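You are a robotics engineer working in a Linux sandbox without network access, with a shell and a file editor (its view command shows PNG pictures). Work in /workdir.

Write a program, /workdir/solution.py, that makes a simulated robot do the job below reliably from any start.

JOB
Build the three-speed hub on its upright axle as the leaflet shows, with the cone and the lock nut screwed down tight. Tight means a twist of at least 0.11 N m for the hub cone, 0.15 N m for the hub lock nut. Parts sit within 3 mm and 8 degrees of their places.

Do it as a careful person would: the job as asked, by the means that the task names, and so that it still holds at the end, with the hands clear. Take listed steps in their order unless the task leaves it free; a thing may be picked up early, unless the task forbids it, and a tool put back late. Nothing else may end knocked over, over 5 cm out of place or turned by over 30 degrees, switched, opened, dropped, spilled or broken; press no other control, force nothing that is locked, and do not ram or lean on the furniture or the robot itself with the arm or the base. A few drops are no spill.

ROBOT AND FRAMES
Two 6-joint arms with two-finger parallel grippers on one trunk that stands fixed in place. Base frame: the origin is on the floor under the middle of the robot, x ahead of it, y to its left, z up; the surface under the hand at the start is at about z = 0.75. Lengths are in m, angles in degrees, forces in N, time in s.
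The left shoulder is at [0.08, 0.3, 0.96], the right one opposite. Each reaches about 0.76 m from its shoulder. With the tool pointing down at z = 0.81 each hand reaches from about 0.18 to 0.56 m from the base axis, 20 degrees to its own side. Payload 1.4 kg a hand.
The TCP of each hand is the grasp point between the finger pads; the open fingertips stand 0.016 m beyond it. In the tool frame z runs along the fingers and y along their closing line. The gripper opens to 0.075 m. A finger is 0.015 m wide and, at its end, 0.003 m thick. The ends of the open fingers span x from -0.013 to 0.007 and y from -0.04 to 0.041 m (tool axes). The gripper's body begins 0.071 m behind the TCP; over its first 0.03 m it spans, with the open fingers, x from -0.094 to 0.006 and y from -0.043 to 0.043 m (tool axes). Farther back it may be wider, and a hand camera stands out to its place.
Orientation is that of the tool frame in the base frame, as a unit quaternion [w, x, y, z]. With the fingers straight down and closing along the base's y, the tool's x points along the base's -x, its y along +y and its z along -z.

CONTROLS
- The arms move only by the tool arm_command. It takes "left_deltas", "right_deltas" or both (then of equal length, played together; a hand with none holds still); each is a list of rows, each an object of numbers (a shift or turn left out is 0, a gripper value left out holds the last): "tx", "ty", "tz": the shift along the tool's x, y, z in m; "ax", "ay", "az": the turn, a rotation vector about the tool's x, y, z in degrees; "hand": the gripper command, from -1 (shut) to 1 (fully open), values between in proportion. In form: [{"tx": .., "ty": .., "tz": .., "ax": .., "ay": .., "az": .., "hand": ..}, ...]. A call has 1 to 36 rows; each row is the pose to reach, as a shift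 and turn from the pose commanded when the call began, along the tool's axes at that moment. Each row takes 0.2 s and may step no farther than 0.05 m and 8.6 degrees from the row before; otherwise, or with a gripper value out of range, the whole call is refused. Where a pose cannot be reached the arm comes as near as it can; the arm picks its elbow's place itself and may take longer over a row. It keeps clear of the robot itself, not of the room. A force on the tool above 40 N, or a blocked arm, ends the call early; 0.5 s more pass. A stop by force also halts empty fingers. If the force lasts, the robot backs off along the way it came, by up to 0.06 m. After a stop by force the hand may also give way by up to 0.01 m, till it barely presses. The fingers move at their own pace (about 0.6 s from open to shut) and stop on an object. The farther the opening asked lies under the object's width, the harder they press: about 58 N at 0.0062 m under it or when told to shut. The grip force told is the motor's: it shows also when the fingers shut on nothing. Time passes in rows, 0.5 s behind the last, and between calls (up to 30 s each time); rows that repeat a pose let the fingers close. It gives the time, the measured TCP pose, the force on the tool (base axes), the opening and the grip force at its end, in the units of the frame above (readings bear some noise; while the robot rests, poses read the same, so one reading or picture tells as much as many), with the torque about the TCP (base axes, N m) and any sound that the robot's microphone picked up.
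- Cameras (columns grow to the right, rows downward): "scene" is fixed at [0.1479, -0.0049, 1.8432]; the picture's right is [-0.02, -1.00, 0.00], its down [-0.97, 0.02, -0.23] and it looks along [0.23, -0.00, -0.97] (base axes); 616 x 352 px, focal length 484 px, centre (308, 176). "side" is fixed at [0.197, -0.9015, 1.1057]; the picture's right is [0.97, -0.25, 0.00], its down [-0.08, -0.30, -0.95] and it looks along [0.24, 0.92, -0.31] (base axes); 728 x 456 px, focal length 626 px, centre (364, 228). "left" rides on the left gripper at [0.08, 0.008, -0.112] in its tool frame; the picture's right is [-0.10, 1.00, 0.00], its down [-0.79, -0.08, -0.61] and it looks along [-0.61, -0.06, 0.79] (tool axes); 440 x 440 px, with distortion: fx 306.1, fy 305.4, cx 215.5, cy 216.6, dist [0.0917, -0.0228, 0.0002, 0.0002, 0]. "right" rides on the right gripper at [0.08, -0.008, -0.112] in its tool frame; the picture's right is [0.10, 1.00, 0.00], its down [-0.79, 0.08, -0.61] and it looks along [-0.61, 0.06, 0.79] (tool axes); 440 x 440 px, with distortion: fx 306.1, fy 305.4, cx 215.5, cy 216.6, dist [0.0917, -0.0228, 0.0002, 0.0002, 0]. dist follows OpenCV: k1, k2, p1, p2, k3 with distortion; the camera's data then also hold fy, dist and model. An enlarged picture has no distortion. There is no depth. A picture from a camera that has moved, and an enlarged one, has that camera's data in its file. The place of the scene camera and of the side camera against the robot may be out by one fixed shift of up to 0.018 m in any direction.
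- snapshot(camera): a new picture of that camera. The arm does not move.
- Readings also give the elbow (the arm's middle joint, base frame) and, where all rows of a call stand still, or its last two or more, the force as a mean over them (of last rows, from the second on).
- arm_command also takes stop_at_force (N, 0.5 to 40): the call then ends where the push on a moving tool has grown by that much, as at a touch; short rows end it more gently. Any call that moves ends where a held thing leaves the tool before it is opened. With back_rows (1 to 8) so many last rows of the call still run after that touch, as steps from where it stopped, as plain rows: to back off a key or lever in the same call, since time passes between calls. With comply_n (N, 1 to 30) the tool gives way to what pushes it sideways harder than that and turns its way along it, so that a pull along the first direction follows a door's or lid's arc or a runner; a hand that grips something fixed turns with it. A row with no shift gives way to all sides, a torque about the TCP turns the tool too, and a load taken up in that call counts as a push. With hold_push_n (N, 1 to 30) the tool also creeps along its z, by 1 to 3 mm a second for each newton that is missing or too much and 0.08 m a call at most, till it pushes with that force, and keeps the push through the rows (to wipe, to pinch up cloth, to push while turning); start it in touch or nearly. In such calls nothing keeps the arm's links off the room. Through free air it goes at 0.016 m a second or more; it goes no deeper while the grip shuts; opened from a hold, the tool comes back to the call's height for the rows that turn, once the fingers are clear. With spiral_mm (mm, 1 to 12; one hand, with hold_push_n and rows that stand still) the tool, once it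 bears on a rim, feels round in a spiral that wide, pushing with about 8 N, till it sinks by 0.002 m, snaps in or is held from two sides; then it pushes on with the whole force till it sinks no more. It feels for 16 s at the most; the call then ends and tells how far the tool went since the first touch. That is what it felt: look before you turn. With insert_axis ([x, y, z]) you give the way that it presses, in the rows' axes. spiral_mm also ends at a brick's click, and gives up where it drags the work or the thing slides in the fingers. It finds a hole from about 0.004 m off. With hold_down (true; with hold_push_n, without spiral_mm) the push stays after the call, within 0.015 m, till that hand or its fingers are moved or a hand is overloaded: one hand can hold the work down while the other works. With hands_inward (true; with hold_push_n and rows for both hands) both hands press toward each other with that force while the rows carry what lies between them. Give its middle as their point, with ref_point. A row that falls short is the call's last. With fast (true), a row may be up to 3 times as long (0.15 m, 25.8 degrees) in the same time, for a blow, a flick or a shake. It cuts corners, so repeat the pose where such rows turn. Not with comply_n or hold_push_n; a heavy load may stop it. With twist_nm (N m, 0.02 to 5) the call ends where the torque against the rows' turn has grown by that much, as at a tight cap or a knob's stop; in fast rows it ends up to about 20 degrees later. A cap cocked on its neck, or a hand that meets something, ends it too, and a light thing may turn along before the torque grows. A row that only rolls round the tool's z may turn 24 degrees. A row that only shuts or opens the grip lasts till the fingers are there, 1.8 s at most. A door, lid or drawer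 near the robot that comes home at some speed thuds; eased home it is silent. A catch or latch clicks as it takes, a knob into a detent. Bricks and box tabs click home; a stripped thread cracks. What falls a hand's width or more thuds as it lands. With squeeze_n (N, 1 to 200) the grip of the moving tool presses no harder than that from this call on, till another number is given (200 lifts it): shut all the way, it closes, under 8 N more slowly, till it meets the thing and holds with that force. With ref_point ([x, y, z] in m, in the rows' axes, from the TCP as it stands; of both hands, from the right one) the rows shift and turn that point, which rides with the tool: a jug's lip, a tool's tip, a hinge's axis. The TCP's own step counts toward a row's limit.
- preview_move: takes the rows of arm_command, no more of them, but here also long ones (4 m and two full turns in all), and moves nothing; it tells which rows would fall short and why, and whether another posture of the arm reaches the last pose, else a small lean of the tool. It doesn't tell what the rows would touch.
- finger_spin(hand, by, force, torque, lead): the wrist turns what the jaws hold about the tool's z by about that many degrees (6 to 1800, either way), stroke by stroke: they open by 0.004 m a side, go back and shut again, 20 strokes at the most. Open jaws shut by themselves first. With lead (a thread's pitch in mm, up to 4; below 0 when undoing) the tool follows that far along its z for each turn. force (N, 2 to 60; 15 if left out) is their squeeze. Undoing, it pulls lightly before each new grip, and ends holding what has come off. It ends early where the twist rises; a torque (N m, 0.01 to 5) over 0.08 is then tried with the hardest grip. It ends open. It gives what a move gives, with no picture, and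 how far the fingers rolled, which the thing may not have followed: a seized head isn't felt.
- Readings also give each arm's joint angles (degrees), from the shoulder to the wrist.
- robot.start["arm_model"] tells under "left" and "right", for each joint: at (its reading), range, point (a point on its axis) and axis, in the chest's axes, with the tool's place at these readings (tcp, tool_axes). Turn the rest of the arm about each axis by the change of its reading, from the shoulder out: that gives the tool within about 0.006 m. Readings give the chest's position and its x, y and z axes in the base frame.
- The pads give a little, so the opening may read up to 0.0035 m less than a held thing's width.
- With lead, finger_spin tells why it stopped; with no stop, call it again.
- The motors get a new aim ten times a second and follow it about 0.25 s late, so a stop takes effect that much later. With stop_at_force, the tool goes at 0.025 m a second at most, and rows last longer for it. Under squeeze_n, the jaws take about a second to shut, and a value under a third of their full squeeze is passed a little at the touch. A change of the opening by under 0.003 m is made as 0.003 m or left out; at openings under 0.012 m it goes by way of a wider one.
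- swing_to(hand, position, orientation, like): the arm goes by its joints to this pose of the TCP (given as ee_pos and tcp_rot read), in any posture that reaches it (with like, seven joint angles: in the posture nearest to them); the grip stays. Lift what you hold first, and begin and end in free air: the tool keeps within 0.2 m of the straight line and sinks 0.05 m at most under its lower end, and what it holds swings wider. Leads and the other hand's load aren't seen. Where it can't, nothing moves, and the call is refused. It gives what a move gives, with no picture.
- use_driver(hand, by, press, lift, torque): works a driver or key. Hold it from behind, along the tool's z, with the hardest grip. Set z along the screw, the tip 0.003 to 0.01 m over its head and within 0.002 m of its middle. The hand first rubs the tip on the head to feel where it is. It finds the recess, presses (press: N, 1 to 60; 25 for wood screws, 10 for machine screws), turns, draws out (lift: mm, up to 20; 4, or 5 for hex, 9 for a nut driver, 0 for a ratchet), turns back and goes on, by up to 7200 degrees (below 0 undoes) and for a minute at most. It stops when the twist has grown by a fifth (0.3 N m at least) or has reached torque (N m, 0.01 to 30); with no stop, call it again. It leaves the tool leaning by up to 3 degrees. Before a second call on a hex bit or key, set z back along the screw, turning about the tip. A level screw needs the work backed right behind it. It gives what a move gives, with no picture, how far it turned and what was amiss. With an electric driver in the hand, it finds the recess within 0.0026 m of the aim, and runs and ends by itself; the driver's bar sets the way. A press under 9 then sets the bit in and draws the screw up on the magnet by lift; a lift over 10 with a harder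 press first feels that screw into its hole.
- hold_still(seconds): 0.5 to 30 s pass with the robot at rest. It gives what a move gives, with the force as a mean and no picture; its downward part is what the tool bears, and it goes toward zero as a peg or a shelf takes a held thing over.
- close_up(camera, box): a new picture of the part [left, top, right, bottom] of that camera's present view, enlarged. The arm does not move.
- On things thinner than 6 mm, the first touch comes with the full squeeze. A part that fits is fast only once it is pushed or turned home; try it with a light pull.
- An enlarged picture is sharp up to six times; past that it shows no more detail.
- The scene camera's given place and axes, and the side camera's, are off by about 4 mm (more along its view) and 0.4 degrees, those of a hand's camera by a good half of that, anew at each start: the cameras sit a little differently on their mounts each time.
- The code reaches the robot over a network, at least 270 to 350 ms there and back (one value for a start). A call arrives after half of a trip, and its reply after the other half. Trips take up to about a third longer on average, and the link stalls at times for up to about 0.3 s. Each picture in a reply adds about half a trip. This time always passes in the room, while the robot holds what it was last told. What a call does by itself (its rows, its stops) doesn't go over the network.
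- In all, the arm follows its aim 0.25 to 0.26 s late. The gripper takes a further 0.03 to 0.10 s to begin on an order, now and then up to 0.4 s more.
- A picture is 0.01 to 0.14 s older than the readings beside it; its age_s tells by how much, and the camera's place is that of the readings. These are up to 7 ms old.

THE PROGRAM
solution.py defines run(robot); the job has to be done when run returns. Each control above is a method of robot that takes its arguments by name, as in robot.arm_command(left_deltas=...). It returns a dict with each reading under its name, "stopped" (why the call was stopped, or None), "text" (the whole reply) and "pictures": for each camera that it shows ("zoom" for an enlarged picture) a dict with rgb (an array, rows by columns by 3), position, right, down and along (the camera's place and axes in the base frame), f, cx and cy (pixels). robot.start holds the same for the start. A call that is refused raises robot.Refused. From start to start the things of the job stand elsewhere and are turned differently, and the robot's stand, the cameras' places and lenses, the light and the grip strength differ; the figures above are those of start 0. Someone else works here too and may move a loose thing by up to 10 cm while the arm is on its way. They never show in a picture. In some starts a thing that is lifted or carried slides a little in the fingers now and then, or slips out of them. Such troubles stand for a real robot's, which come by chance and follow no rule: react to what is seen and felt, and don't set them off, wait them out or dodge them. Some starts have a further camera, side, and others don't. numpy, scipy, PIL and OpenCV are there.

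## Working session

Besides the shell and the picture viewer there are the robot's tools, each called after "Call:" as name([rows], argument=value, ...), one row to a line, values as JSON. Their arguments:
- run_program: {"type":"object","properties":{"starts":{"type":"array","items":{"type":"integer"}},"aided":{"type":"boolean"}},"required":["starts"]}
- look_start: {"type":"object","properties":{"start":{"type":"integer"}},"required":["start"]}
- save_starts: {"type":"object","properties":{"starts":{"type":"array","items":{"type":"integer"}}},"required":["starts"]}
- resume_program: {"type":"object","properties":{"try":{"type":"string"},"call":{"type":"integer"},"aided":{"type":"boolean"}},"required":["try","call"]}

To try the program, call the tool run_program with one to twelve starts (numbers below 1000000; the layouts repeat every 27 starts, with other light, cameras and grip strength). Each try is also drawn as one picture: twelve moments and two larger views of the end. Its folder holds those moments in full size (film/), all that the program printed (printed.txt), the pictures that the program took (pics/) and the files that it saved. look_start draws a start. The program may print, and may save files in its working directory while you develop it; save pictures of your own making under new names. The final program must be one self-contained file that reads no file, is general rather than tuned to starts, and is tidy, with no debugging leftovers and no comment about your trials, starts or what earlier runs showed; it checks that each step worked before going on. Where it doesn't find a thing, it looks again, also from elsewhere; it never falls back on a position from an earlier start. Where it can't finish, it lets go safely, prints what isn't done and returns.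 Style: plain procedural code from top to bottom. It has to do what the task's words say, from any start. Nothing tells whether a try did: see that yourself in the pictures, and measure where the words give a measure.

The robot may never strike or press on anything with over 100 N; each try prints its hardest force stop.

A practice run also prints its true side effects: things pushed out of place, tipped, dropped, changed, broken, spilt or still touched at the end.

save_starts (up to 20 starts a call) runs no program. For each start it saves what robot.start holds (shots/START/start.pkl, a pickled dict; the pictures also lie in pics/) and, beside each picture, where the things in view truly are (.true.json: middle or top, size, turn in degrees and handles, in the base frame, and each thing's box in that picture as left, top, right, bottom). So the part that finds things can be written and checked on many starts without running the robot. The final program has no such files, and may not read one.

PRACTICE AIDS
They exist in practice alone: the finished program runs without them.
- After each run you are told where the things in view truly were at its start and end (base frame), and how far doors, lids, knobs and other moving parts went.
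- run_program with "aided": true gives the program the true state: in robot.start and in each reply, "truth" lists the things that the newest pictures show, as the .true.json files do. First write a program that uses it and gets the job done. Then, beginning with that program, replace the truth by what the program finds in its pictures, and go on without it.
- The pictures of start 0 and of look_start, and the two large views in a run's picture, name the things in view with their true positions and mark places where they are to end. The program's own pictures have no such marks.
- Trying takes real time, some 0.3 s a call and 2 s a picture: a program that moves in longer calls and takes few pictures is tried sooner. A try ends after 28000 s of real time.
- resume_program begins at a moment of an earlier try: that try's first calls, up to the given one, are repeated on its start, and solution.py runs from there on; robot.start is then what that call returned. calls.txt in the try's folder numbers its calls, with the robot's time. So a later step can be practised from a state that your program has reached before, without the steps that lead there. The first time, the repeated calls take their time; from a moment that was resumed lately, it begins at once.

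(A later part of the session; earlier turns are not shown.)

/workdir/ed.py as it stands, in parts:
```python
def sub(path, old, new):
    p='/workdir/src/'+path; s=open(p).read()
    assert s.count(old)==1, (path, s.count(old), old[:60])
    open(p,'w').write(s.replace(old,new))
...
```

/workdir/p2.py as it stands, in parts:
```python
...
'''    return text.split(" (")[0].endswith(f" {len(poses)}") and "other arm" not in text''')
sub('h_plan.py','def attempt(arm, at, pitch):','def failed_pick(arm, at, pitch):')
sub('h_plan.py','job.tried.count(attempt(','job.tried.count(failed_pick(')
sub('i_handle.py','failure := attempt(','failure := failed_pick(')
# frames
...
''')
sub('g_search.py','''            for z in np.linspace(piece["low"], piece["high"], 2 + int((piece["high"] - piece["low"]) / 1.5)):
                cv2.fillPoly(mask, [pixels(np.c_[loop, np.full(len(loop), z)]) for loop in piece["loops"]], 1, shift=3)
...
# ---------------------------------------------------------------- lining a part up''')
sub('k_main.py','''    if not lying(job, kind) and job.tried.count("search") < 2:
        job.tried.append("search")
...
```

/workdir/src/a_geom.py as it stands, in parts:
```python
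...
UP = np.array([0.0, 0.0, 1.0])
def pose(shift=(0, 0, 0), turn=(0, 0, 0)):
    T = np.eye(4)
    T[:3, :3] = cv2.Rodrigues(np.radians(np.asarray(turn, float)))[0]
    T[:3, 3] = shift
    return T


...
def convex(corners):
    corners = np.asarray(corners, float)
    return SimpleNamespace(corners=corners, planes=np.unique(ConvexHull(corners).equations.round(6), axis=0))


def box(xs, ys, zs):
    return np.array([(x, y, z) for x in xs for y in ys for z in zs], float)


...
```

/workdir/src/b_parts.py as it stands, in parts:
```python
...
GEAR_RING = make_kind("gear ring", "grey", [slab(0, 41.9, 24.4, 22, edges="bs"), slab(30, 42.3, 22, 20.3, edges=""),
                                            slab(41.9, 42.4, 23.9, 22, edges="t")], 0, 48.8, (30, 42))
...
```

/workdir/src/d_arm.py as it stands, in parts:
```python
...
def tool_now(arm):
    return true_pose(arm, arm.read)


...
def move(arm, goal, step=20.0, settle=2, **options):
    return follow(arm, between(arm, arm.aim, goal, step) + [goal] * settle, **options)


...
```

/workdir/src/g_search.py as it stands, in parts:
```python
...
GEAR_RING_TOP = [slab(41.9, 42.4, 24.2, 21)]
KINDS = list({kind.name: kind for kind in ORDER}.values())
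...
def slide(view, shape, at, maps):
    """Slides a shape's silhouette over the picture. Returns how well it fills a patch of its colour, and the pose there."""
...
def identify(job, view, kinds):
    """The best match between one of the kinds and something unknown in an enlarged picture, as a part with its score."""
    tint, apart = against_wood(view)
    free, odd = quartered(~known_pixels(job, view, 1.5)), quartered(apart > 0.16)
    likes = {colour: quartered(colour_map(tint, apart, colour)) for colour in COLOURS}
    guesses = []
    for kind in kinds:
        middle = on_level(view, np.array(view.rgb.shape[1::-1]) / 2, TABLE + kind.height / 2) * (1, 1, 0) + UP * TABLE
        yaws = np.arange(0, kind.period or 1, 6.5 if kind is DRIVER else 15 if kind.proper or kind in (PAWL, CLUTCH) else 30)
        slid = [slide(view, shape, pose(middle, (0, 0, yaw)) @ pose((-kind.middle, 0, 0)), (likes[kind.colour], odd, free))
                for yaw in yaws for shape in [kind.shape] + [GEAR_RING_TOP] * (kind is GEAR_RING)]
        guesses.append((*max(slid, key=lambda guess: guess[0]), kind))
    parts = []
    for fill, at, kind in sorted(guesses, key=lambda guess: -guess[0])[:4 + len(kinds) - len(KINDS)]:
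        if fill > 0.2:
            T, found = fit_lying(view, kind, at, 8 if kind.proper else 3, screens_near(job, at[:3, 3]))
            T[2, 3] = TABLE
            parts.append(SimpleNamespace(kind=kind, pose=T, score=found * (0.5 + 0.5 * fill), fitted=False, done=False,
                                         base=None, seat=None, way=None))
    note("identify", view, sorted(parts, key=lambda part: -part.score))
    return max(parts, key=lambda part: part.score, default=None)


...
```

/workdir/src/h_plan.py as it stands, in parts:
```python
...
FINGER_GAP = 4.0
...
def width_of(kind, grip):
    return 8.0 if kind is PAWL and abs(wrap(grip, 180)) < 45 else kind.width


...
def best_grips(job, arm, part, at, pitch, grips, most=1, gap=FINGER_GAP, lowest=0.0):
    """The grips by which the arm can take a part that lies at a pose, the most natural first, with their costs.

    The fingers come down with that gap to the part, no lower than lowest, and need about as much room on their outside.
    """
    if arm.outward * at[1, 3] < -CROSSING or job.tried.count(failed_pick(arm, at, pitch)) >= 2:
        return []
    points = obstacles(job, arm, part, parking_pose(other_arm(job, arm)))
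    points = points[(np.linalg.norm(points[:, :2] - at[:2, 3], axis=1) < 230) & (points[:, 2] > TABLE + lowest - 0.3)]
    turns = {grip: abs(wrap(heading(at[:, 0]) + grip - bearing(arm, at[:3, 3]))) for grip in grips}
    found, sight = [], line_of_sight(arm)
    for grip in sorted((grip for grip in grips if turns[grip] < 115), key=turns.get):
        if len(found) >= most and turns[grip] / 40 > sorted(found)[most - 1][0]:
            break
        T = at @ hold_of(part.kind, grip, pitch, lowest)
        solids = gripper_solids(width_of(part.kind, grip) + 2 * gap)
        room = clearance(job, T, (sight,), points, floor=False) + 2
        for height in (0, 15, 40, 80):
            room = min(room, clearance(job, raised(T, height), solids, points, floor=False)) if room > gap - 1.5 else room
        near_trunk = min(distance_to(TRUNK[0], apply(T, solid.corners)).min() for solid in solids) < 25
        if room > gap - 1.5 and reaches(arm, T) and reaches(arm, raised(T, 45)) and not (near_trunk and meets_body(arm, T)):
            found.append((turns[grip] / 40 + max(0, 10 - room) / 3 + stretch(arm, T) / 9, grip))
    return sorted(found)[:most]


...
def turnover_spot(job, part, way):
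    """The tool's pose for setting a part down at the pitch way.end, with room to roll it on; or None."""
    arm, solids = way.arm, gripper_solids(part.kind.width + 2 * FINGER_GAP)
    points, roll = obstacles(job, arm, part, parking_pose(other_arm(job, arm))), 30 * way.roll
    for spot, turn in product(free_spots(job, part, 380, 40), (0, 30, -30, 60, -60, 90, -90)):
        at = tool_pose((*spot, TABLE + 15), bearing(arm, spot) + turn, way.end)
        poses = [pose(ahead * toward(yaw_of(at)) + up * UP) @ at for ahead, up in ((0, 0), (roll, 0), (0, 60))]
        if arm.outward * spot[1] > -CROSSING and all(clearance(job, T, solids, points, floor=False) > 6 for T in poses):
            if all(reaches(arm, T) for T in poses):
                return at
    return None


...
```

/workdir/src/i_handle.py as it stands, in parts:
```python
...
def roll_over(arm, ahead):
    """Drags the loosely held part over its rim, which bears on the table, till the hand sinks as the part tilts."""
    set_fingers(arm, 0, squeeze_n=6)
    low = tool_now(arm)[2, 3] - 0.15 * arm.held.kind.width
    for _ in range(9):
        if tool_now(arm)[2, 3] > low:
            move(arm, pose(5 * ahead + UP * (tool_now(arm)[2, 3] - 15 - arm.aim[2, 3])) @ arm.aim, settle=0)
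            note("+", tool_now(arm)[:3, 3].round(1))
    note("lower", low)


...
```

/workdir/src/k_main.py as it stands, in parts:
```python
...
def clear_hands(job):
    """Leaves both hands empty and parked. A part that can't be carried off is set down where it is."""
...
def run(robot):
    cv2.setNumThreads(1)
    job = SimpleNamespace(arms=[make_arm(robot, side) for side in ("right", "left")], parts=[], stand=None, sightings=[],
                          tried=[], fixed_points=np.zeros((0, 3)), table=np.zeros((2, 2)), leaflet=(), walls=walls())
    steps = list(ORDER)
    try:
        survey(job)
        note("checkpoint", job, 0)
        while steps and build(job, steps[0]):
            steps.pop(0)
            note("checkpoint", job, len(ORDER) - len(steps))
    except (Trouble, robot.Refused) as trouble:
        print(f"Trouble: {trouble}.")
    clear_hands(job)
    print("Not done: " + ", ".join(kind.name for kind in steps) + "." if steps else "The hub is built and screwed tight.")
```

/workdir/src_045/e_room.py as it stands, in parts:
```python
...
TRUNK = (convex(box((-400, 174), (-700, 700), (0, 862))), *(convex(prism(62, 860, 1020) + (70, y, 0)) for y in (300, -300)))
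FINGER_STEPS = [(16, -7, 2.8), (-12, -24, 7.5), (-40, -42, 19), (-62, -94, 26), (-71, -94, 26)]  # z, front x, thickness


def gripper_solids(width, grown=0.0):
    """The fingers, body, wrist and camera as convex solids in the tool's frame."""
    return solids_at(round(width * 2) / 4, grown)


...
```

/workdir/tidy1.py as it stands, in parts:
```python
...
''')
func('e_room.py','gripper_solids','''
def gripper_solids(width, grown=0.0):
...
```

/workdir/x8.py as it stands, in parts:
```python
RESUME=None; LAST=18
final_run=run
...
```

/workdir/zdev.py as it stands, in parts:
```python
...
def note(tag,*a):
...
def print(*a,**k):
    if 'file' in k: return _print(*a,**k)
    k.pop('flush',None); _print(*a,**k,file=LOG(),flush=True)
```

```bash
cd /workdir && python3 - <<'EOF'
from ed import *
# (a) several guesses for tipped kinds
sub('g_search.py',"""        slid = [slide(view, shape, pose(middle, (0, 0, yaw)) @ pose((-kind.middle, 0, 0)), (likes[kind.colour], odd, free))
                for yaw in yaws for shape in [kind.shape] + [GEAR_RING_TOP] * (kind is GEAR_RING)]
        guesses.append((*max(slid, key=lambda guess: guess[0]), kind))
""","""        for sector in np.array_split(yaws, 4 if kind.proper and kind.period == 360 else 1):
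            slid = [slide(view, shape, pose(middle, (0, 0, yaw)) @ pose((-kind.middle, 0, 0)), (likes[kind.colour], odd, free))
                    for yaw in sector for shape in [kind.shape] + [GEAR_RING_TOP] * (kind is GEAR_RING)]
            guesses.append((*max(slid, key=lambda guess: guess[0]), kind))
""")
sub('g_search.py',"[:4 + len(kinds) - len(KINDS)]","[:4 + 3 * (len(kinds) - len(KINDS))]")
# (b) wrist motor
sub('e_room.py',"""# z, front x, thickness
""","""# z, front x, thickness
WRIST_MOTOR = convex(box((-150, -60), (-70, 70), (-196, -136)))  # comes low where the fingers lean back toward the robot
""")
sub('h_plan.py',"""        solids = gripper_solids(width_of(part.kind, grip) + 2 * gap)
""","""        solids = gripper_solids(width_of(part.kind, grip) + 2 * gap) + (WRIST_MOTOR,) * (pitch < 0)
""")
sub('h_plan.py',"""    arm, solids = way.arm, gripper_solids(part.kind.width + 2 * FINGER_GAP)
    points, roll""","""    arm, solids = way.arm, (*gripper_solids(part.kind.width + 2 * FINGER_GAP), WRIST_MOTOR)
    points, roll""")
# (c)
sub('i_handle.py',"""        if tool_now(arm)[2, 3] > low:
            move(arm, pose(5 * ahead + UP * (tool_now(arm)[2, 3] - 15 - arm.aim[2, 3])) @ arm.aim, settle=0)
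            note("+", tool_now(arm)[:3, 3].round(1))
""","""        height = tool_now(arm)[2, 3]
        if height <= low or not move(arm, pose(5 * ahead + UP * (height - 15 - arm.aim[2, 3])) @ arm.aim, settle=0):
            break
        note("+", tool_now(arm)[:3, 3].round(1))
""")
EOF
sed "s/^RESUME=None; LAST=18/RESUME=('045_start326',5); LAST=6/" x8.py > x9.py; ./mk.sh zdev.py x9.py; cat chk.py; cat zdev.py | head -120
```

```text
import builtins,symtable
src=open('/workdir/solution.py').read(); top=symtable.symtable(src,'s','exec'); G={s.get_name() for s in top.get_symbols() if s.is_assigned() or s.is_imported() or s.is_namespace()}|set(dir(builtins))
def walk(t):
    for s in t.get_symbols():
        if s.is_global() and s.is_referenced() and s.get_name() not in G: print('undefined',s.get_name(),'in',t.get_name())
    for c in t.get_children(): walk(c)
walk(top)

# ======== development harness
import pickle, time, os, traceback
np.set_printoptions(precision=2, suppress=True, linewidth=200)
class Tap:
    def __init__(s, robot):
        s.r = robot; s.start = robot.start; s.Refused = robot.Refused; s.n = 0; s.t = robot.start.get('t', 0); s.wall = 0; s.log = []
    def __getattr__(s, name):
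        f = getattr(s.r, name)
        def call(**k):
            t = time.time(); s.n += 1
            r = f(**k); s.wall += time.time() - t; s.t = r.get('t', s.t)
            if 'truth' in r and r['truth']: s.truth = r['truth']
            extra = [l for l in r['text'].split('\n') if any(w in l for w in ('sound', 'reach', 'heard', 'click', 'thud', 'crack', 'left the'))]
            if (r['stopped'] or extra) and name != 'preview_move': print('   [call %d %s] stopped=%s %s' % (s.n, name, r['stopped'], extra))
            return r
        return call
def new_job(robot):
    job = SimpleNamespace(arms=[make_arm(robot, s) for s in ('right', 'left')], parts=[], fixed_points=np.zeros((0, 3)), walls=TRUNK+(convex(box((-400,2000),(400,2000),(0,2000))),), leaflet=(), table=np.zeros((2,2)), foot=None, tried=[], stand=None, sightings=[])
    return job
def slim(view): return dict(rgb=view.rgb, f=view.f, centre=view.centre, stated=view.stated, eye=view.eye, tool=view.tool, side=view.arm.side, width=view.arm.width, mount=view.arm.mount)
NAMES={'large hub ball cage':LARGE_CAGE,'sprocket driver':DRIVER,'brass ball ring':BALL_RING,'red clutch spring':SPRING,'sliding clutch':CLUTCH,'planet carrier':CARRIER,'planet gear':PLANET,'toothed gear ring':GEAR_RING,'pawl plate':PLATE,'blue pawl':PAWL,'hub shell':SHELL,'small hub ball cage':SMALL_CAGE,'hub cone':CONE,'green axle spacer':SPACER,'hub lock nut':NUT}
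def fat(d):
    S=d['stated']; v=make_view(dict(rgb=d['rgb'],f=d['f'],cx=d['centre'][0]+.5,cy=d['centre'][1]+.5,right=S[:3,0],down=S[:3,1],along=S[:3,2],position=S[:3,3]/1000))
    v.eye=d['eye']; v.tool=d['tool']; v.hand=(gripper_solids(d['width'],0.8),inverse(d['mount'])); v.side=d['side']; v.arm=SimpleNamespace(width=d['width'],mount=d['mount'],side=d['side']); return v
NOTE=dict(n=0,robot=None)
def overlay(view,items,s=1,cols=((255,0,255),(0,255,255),(255,255,0),(0,255,0))):
    im=(255*(view.rgb/255.)**0.8).astype(np.uint8)
    for k,(shape,T,scr) in enumerate(items):
        p,d=visible_edges(view,shape,T,scr)
        for u in to_pixels(view,apply(T,p)).round().astype(int): im[u[1],u[0]]=cols[k%4]
    return im
PEND=[]
def note(tag,*a):
    if tag=='checkpoint': return checkpoint(a[0],str(a[1]))
    if tag=='+': PEND.append(a[0]); return
    if tag=='first': NOTE['first']=a; return
    if tag=='steer': a=(*PEND,*a)
    if tag=='lower': a=(*a,*PEND)
    PEND.clear()
    r=NOTE['robot']; n=r.n if r else 0
    if tag in('look','hand','anchor'):
        arm,view,kind,seen,found,d=a
        cv2.imwrite(f'n{n:04d}_{tag}.jpg',overlay(view,[(kind.shape,inverse(view.eye)@seen,[view.hand])])[...,::-1]); a=(arm.side,kind.name,round(found,2),d)
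    if tag=='peek':
        arm=a[0]; v=close_up(arm,tool_now(arm)[:3,3],90); cv2.imwrite(f'n{n:04d}_peek.jpg',v.rgb[...,::-1]); a=(tool_now(arm)[:3,3].round(1),arm.aim[:3,3].round(1),arm.width,arm.reply[arm.side+'_grasp_force'],arm.reply[arm.side+'_force'])
    if tag=='hub':
        cv2.imwrite(f'n{n:04d}_{tag}.jpg',overlay(a[0][0][0],[q[1:] for q in a[0]])[...,::-1]); a=a[1:]
    if tag=='measure':
        E,x,f=a; h=len(E)//2
        cv2.imwrite(f'n{n:04d}_{tag}.jpg',np.hstack([overlay(e[0][0],[q[1:] for q in e]) for e in (E[:h],E[h:])])[...,::-1]); a=(x.round(1),f)+(('REFIT from',*NOTE['first']) if np.abs(NOTE['first'][0]-x[6:9]).max()>.01 else ())
    if tag=='identify':
        view,parts=a
        cv2.imwrite(f'n{n:04d}_{tag}{len(os.listdir("."))}.jpg',overlay(view,[(p.kind.shape,inverse(view.eye)@p.pose,[]) for p in parts[:1]])[...,::-1]); a=['%s %.2f |'%(p.kind.name,p.score) for p in parts[:2]]
    if tag=='scan':
        job,view,wood,looked,unknown=a
        m=np.dstack([wood*150+unknown*100,wood*120+taken_cells(job)*100,(looked&~wood)*200]).astype(np.uint8)[::-1,::-1]
        m=cv2.resize(m,None,fx=3,fy=3,interpolation=cv2.INTER_NEAREST)[:438]; im=view.rgb.copy(); im[known_pixels(job,view,5)]//=2
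        cv2.imwrite(f'n{n:04d}_{tag}.jpg',np.hstack([im[:438],m])[...,::-1]); pickle.dump((slim(view),view.arm.grey),open(f'n{n:04d}_scan.pkl','wb'))
        a=(view.arm.side,view.tool[:3,3].round(),round(pitch_of(view.tool)),job.table.ravel(),[l.corners[:4].mean(0).round() for l in job.leaflet],int(unknown.sum()))
    import re
    t=' '.join(str(round(v,2) if isinstance(v,float) else v) for v in a); t=re.sub(r' +',' ',t).replace('[ ','[').replace(' ]',']')
    print(n,round(r.t) if r else 0,tag,t,file=LOG(),flush=True)
def checkpoint(job,name):
    r=job.arms[0].robot; kinds=[p.kind for p in job.parts]
    for a in job.arms: a.robot=None; a.reply={k:v for k,v in a.reply.items() if k!='pictures'}
    for p in job.parts: p.kind=p.kind.name
    pickle.dump((job,r.n,{k:v for k,v in r.start.items()}),open(f'cp_{name}.pkl','wb'))
    for a in job.arms: a.robot=r
    for p,k in zip(job.parts,kinds): p.kind=k
    print('CHECKPOINT',name,'call',r.n,'t',r.t,flush=True)
def restore(robot,path):
    job,robot.n,robot.start=pickle.load(open(path,'rb'))
    for a in job.arms: a.robot=robot; a.hold=getattr(a,'hold',None)
    job.fixed_points=apply(job.stand,STAND_POINTS)
    for p in job.parts:
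        p.kind=[k for k in ORDER+TIPPED if k.name==p.kind][0]
        if p.seat is not None: p.seat=min(PINNED[p.kind.name][1],key=lambda S:np.abs(S-p.seat).sum())
    return job

_LOG=[]
def LOG():
    if not _LOG: _LOG.append(open('log.txt','w'))
    return _LOG[0]
_print=print
def print(*a,**k):
    if 'file' in k: return _print(*a,**k)
    k.pop('flush',None); _print(*a,**k,file=LOG(),flush=True)
```

Call:
resume_program(try="045_start326", call=386)

```text
start 326: the program ran to its end; ended at 669 s after 100 calls; force stops 0; side effects: none; picture: runs/051_start326/film.png
truly, at the start (base frame, m): large hub ball cage middle [0.449, 0.323, 0.753], turned 81.0 degrees; sprocket driver middle [0.466, 0.151, 0.762], turned 60.0 degrees; brass ball ring middle [0.311, 0.34, 0.756], turned -134.0 degrees; red clutch spring middle [0.26, 0.01, 0.754], turned -167.0 degrees; sliding clutch middle [0.495, 0.445, 0.754], turned 40.0 degrees; planet carrier middle [0.201, 0.113, 0.764], turned -23.0 degrees; toothed gear ring middle [0.379, 0.134, 0.771], turned 19.0 degrees; pawl plate middle [0.538, -0.295, 0.759], turned 126.0 degrees; hub shell middle [0.229, -0.261, 0.792], turned 158.0 degrees; small hub ball cage middle [0.276, -0.132, 0.753], turned 40.0 degrees; green axle spacer middle [0.327, 0.045, 0.754], turned 78.0 degrees; planet gear middle [0.346, 0.21, 0.756], turned -87.0 degrees; planet gear middle [0.378, 0.357, 0.756], turned -24.0 degrees; planet gear middle [0.446, 0.368, 0.756], turned -172.0 degrees; blue pawl middle [0.318, -0.267, 0.755], turned 140.0 degrees; blue pawl middle [0.323, -0.1, 0.755], turned -112.0 degrees
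truly, at the end (base frame, m): large hub ball cage middle [0.395, 0.045, 0.782], turned 72.0 degrees; sprocket driver middle [0.395, 0.045, 0.793], turned 69.0 degrees; brass ball ring middle [0.395, 0.045, 0.795], turned 159.0 degrees; red clutch spring middle [0.395, 0.045, 0.81], turned 126.0 degrees; sliding clutch middle [0.395, 0.045, 0.819], turned -8.0 degrees; planet carrier middle [0.396, 0.045, 0.836], turned 52.0 degrees; toothed gear ring middle [0.379, 0.134, 0.771], turned 19.0 degrees; pawl plate middle [0.538, -0.295, 0.759], turned 126.0 degrees; hub shell middle [0.229, -0.261, 0.792], turned 158.0 degrees; small hub ball cage middle [0.276, -0.132, 0.753], turned 40.0 degrees; green axle spacer middle [0.327, 0.045, 0.754], turned 78.0 degrees; planet gear middle [0.346, 0.21, 0.756], turned -87.0 degrees; planet gear middle [0.378, 0.357, 0.756], turned -24.0 degrees; planet gear middle [0.446, 0.368, 0.756], turned -172.0 degrees; blue pawl middle [0.318, -0.267, 0.755], turned 140.0 degrees; blue pawl middle [0.323, -0.1, 0.755], turned -112.0 degrees
```

```bash
cd /workdir && grep -v "measure\|line up\|steer" runs/051_start326/log.txt | cut -c1-170 | head -50
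```

```text
391 540 preview right [200.58 117.05 766.73] 168.32 35.0 7 right hand would fall short: row 7 (row 7: the arm would meet the robot's body; short by 0.01 m and 0.0 degrees
392 540 preview right [201.08 116.95 766.35] 168.32 40.0 7 right hand would fall short: row 6 (row 6: joint 4 at its end (1 is at the shoulder); short by 0.01 m and 3.0 d
393 540 preview right [200.58 117.05 766.73] 168.32 35.0 7 right hand would fall short: row 7 (row 7: the arm would meet the robot's body; short by 0.01 m and 0.0 degrees
394 540 preview right [201.08 116.95 766.35] 168.32 40.0 7 right hand would fall short: row 6 (row 6: joint 4 at its end (1 is at the shoulder); short by 0.01 m and 3.0 d
395 540 preview right [197.31 118.41 767.49] 8.32 -20.0 6 right hand would fall short: row 5, 6 (row 5: joint 4 at its end (1 is at the shoulder); short by 0.098 m and 7.
396 540 preview left [197.31 118.41 767.49] 8.32 -20.0 6 every row is in reach
397 540 preview left [197.23 118.75 767.49] 18.32 -20.0 6 every row is in reach
398 540 preview left [196.95 118.36 767.55] 8.32 -25.0 6 every row is in reach
399 540 preview left [196.89 118.63 767.55] 18.32 -25.0 6 every row is in reach
400 540 preview left [196.79 118.34 767.49] 8.32 -30.0 6 every row is in reach
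400 540 RELAY planet carrier right 40 70 4.0 [420. -147.32] 6.1
Trouble: the right arm has no clear way.
402 545 preview right [200.58 117.05 766.73] 168.32 35.0 7 right hand would fall short: row 7 (row 7: the arm would meet the robot's body; short by 0.006 m and 0.0 degree
403 545 preview right [201.08 116.95 766.35] 168.32 40.0 7 right hand would fall short: row 6 (row 6: joint 4 at its end (1 is at the shoulder); short by 0.01 m and 3.0 d
403 545 WAY planet carrier right 40 70 4.0 16.69 6.8
Trouble: the right arm has no clear way.
405 550 preview right [200.58 117.05 766.73] 168.32 35.0 7 right hand would fall short: row 7 (row 7: the arm would meet the robot's body; short by 0.006 m and 0.0 degree
406 550 preview right [200.58 117.05 766.73] 168.32 35.0 7 right hand would fall short: row 7 (row 7: the arm would meet the robot's body; short by 0.006 m and 0.0 degree
407 550 preview right [197.31 118.41 767.49] 8.32 -20.0 6 right hand would fall short: row 5, 6 (row 5: joint 4 at its end (1 is at the shoulder); short by 0.098 m and 7.
408 550 preview left [197.31 118.41 767.49] 8.32 -20.0 6 every row is in reach
409 550 preview left [197.23 118.75 767.49] 18.32 -20.0 6 every row is in reach
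410 550 preview left [196.95 118.36 767.55] 8.32 -25.0 6 every row is in reach
411 550 preview left [196.89 118.63 767.55] 18.32 -25.0 6 every row is in reach
412 550 preview left [196.79 118.34 767.49] 8.32 -30.0 6 every row is in reach
412 550 RELAY planet carrier left -25 270 4.0 [480. 192.68] inf
415 563 look left planet carrier 0.68 [-1.59 -3.02 2.37 -0.1 0.01 -0.05]
419 568 look left planet carrier 0.79 [0.4 -0.08 0.09 -0.16 -0.07 -0.05]
420 570 width 39.5 56.6
422 572 hand left planet carrier 0.76 [-0.27 -0.04 -0.48 -0.23 0.01 0.19]
430 586 lower -2 [1.1 -0.5 22. 1.1] [1.6 0.2 16.2 0.3] [1.7 -1.4 10.3 2.8] [1.2 -0. 5.5 0.8] [1.2 0.1 0.9 1.3] [2. -0.4 0.8 1.7] [2.1 -0.3 0.1 2.8]
434 590 look left planet carrier 0.7 [1.26 0.08 1.63 0.28 0.03 0.47]
436 596 WAY planet carrier left 35 180 4.0 -6.59 2.06
439 602 look left planet carrier 0.77 [-0.42 1.01 -2.08 0.15 -0.15 -0.05]
444 607 look left planet carrier 0.74 [0.16 0.59 -0.31 0.17 -0.09 0.15]
445 610 width 39.7 56.9
447 611 hand left planet carrier 0.72 [-0.01 0.06 0.28 0.35 -0.08 -0.]
447 611 adrift left False [-4.99 2.81 -6.69 0.46 1.18 0.18]
452 623 anchor right stand 0.85 [-1.01 -0.08 -0.72 -0.17 0.06 0.06]
453 623 hand left planet carrier 0.71 [0.24 -0.05 -0.12 0.02 0.05 -0.18]
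462 635 lower 155.9 [-0.2 -0.1 161. 0.] [0.4 -0.1 158.3 0.5] [0.5 -0.4 155.4 -0.1]
464 638 lower 99.3 [-0.6 1.3 120.4 -0.5] [-0.8 0.1 99.2 -0.1]
473 649 lower 87.3 [-0.4 0.6 93.4 0.5] [-0. 0.1 89.6 0.9] [0.3 0. 87.8 -0.5]
475 651 lower 72 [-0.5 0.2 77. -0.3] [-0.4 0.1 71.9 -0.1]
480 659 anchor left stand 0.85 [0.65 0.32 -0.25 0.08 0.1 0.13]
481 659 hub planet carrier [0.13 -0.49 72.16 0.35 172.76] [-0.36 0.83 -0.2] [0.74 0.79]
482 659 hub planet carrier [0.02 0.37 72.32 0.33 172.71] [0.3 -0.25 -0.3] [0.74 0.81]
CHECKPOINT 6 call 482 t 659.0
calls 486 wall 116 in calls 99 cpu 18
```

```bash
cd /workdir && python3 - <<'EOF'
from ed import *
sub('k_main.py',"""    except (Trouble, robot.Refused) as trouble:
        print(f"Trouble: {trouble}.")
    clear_hands(job)""","""    except Exception as trouble:
        note("Error", __import__("traceback").format_exc()[-1200:])
        print(f"Trouble: {trouble}.")
    clear_hands(job)""")
EOF
./mk.sh zdev.py x8.py; python3 fin.py; rm -rf src_052; cp -r src src_052
```

```text
2462 lines; longest 130 False
```

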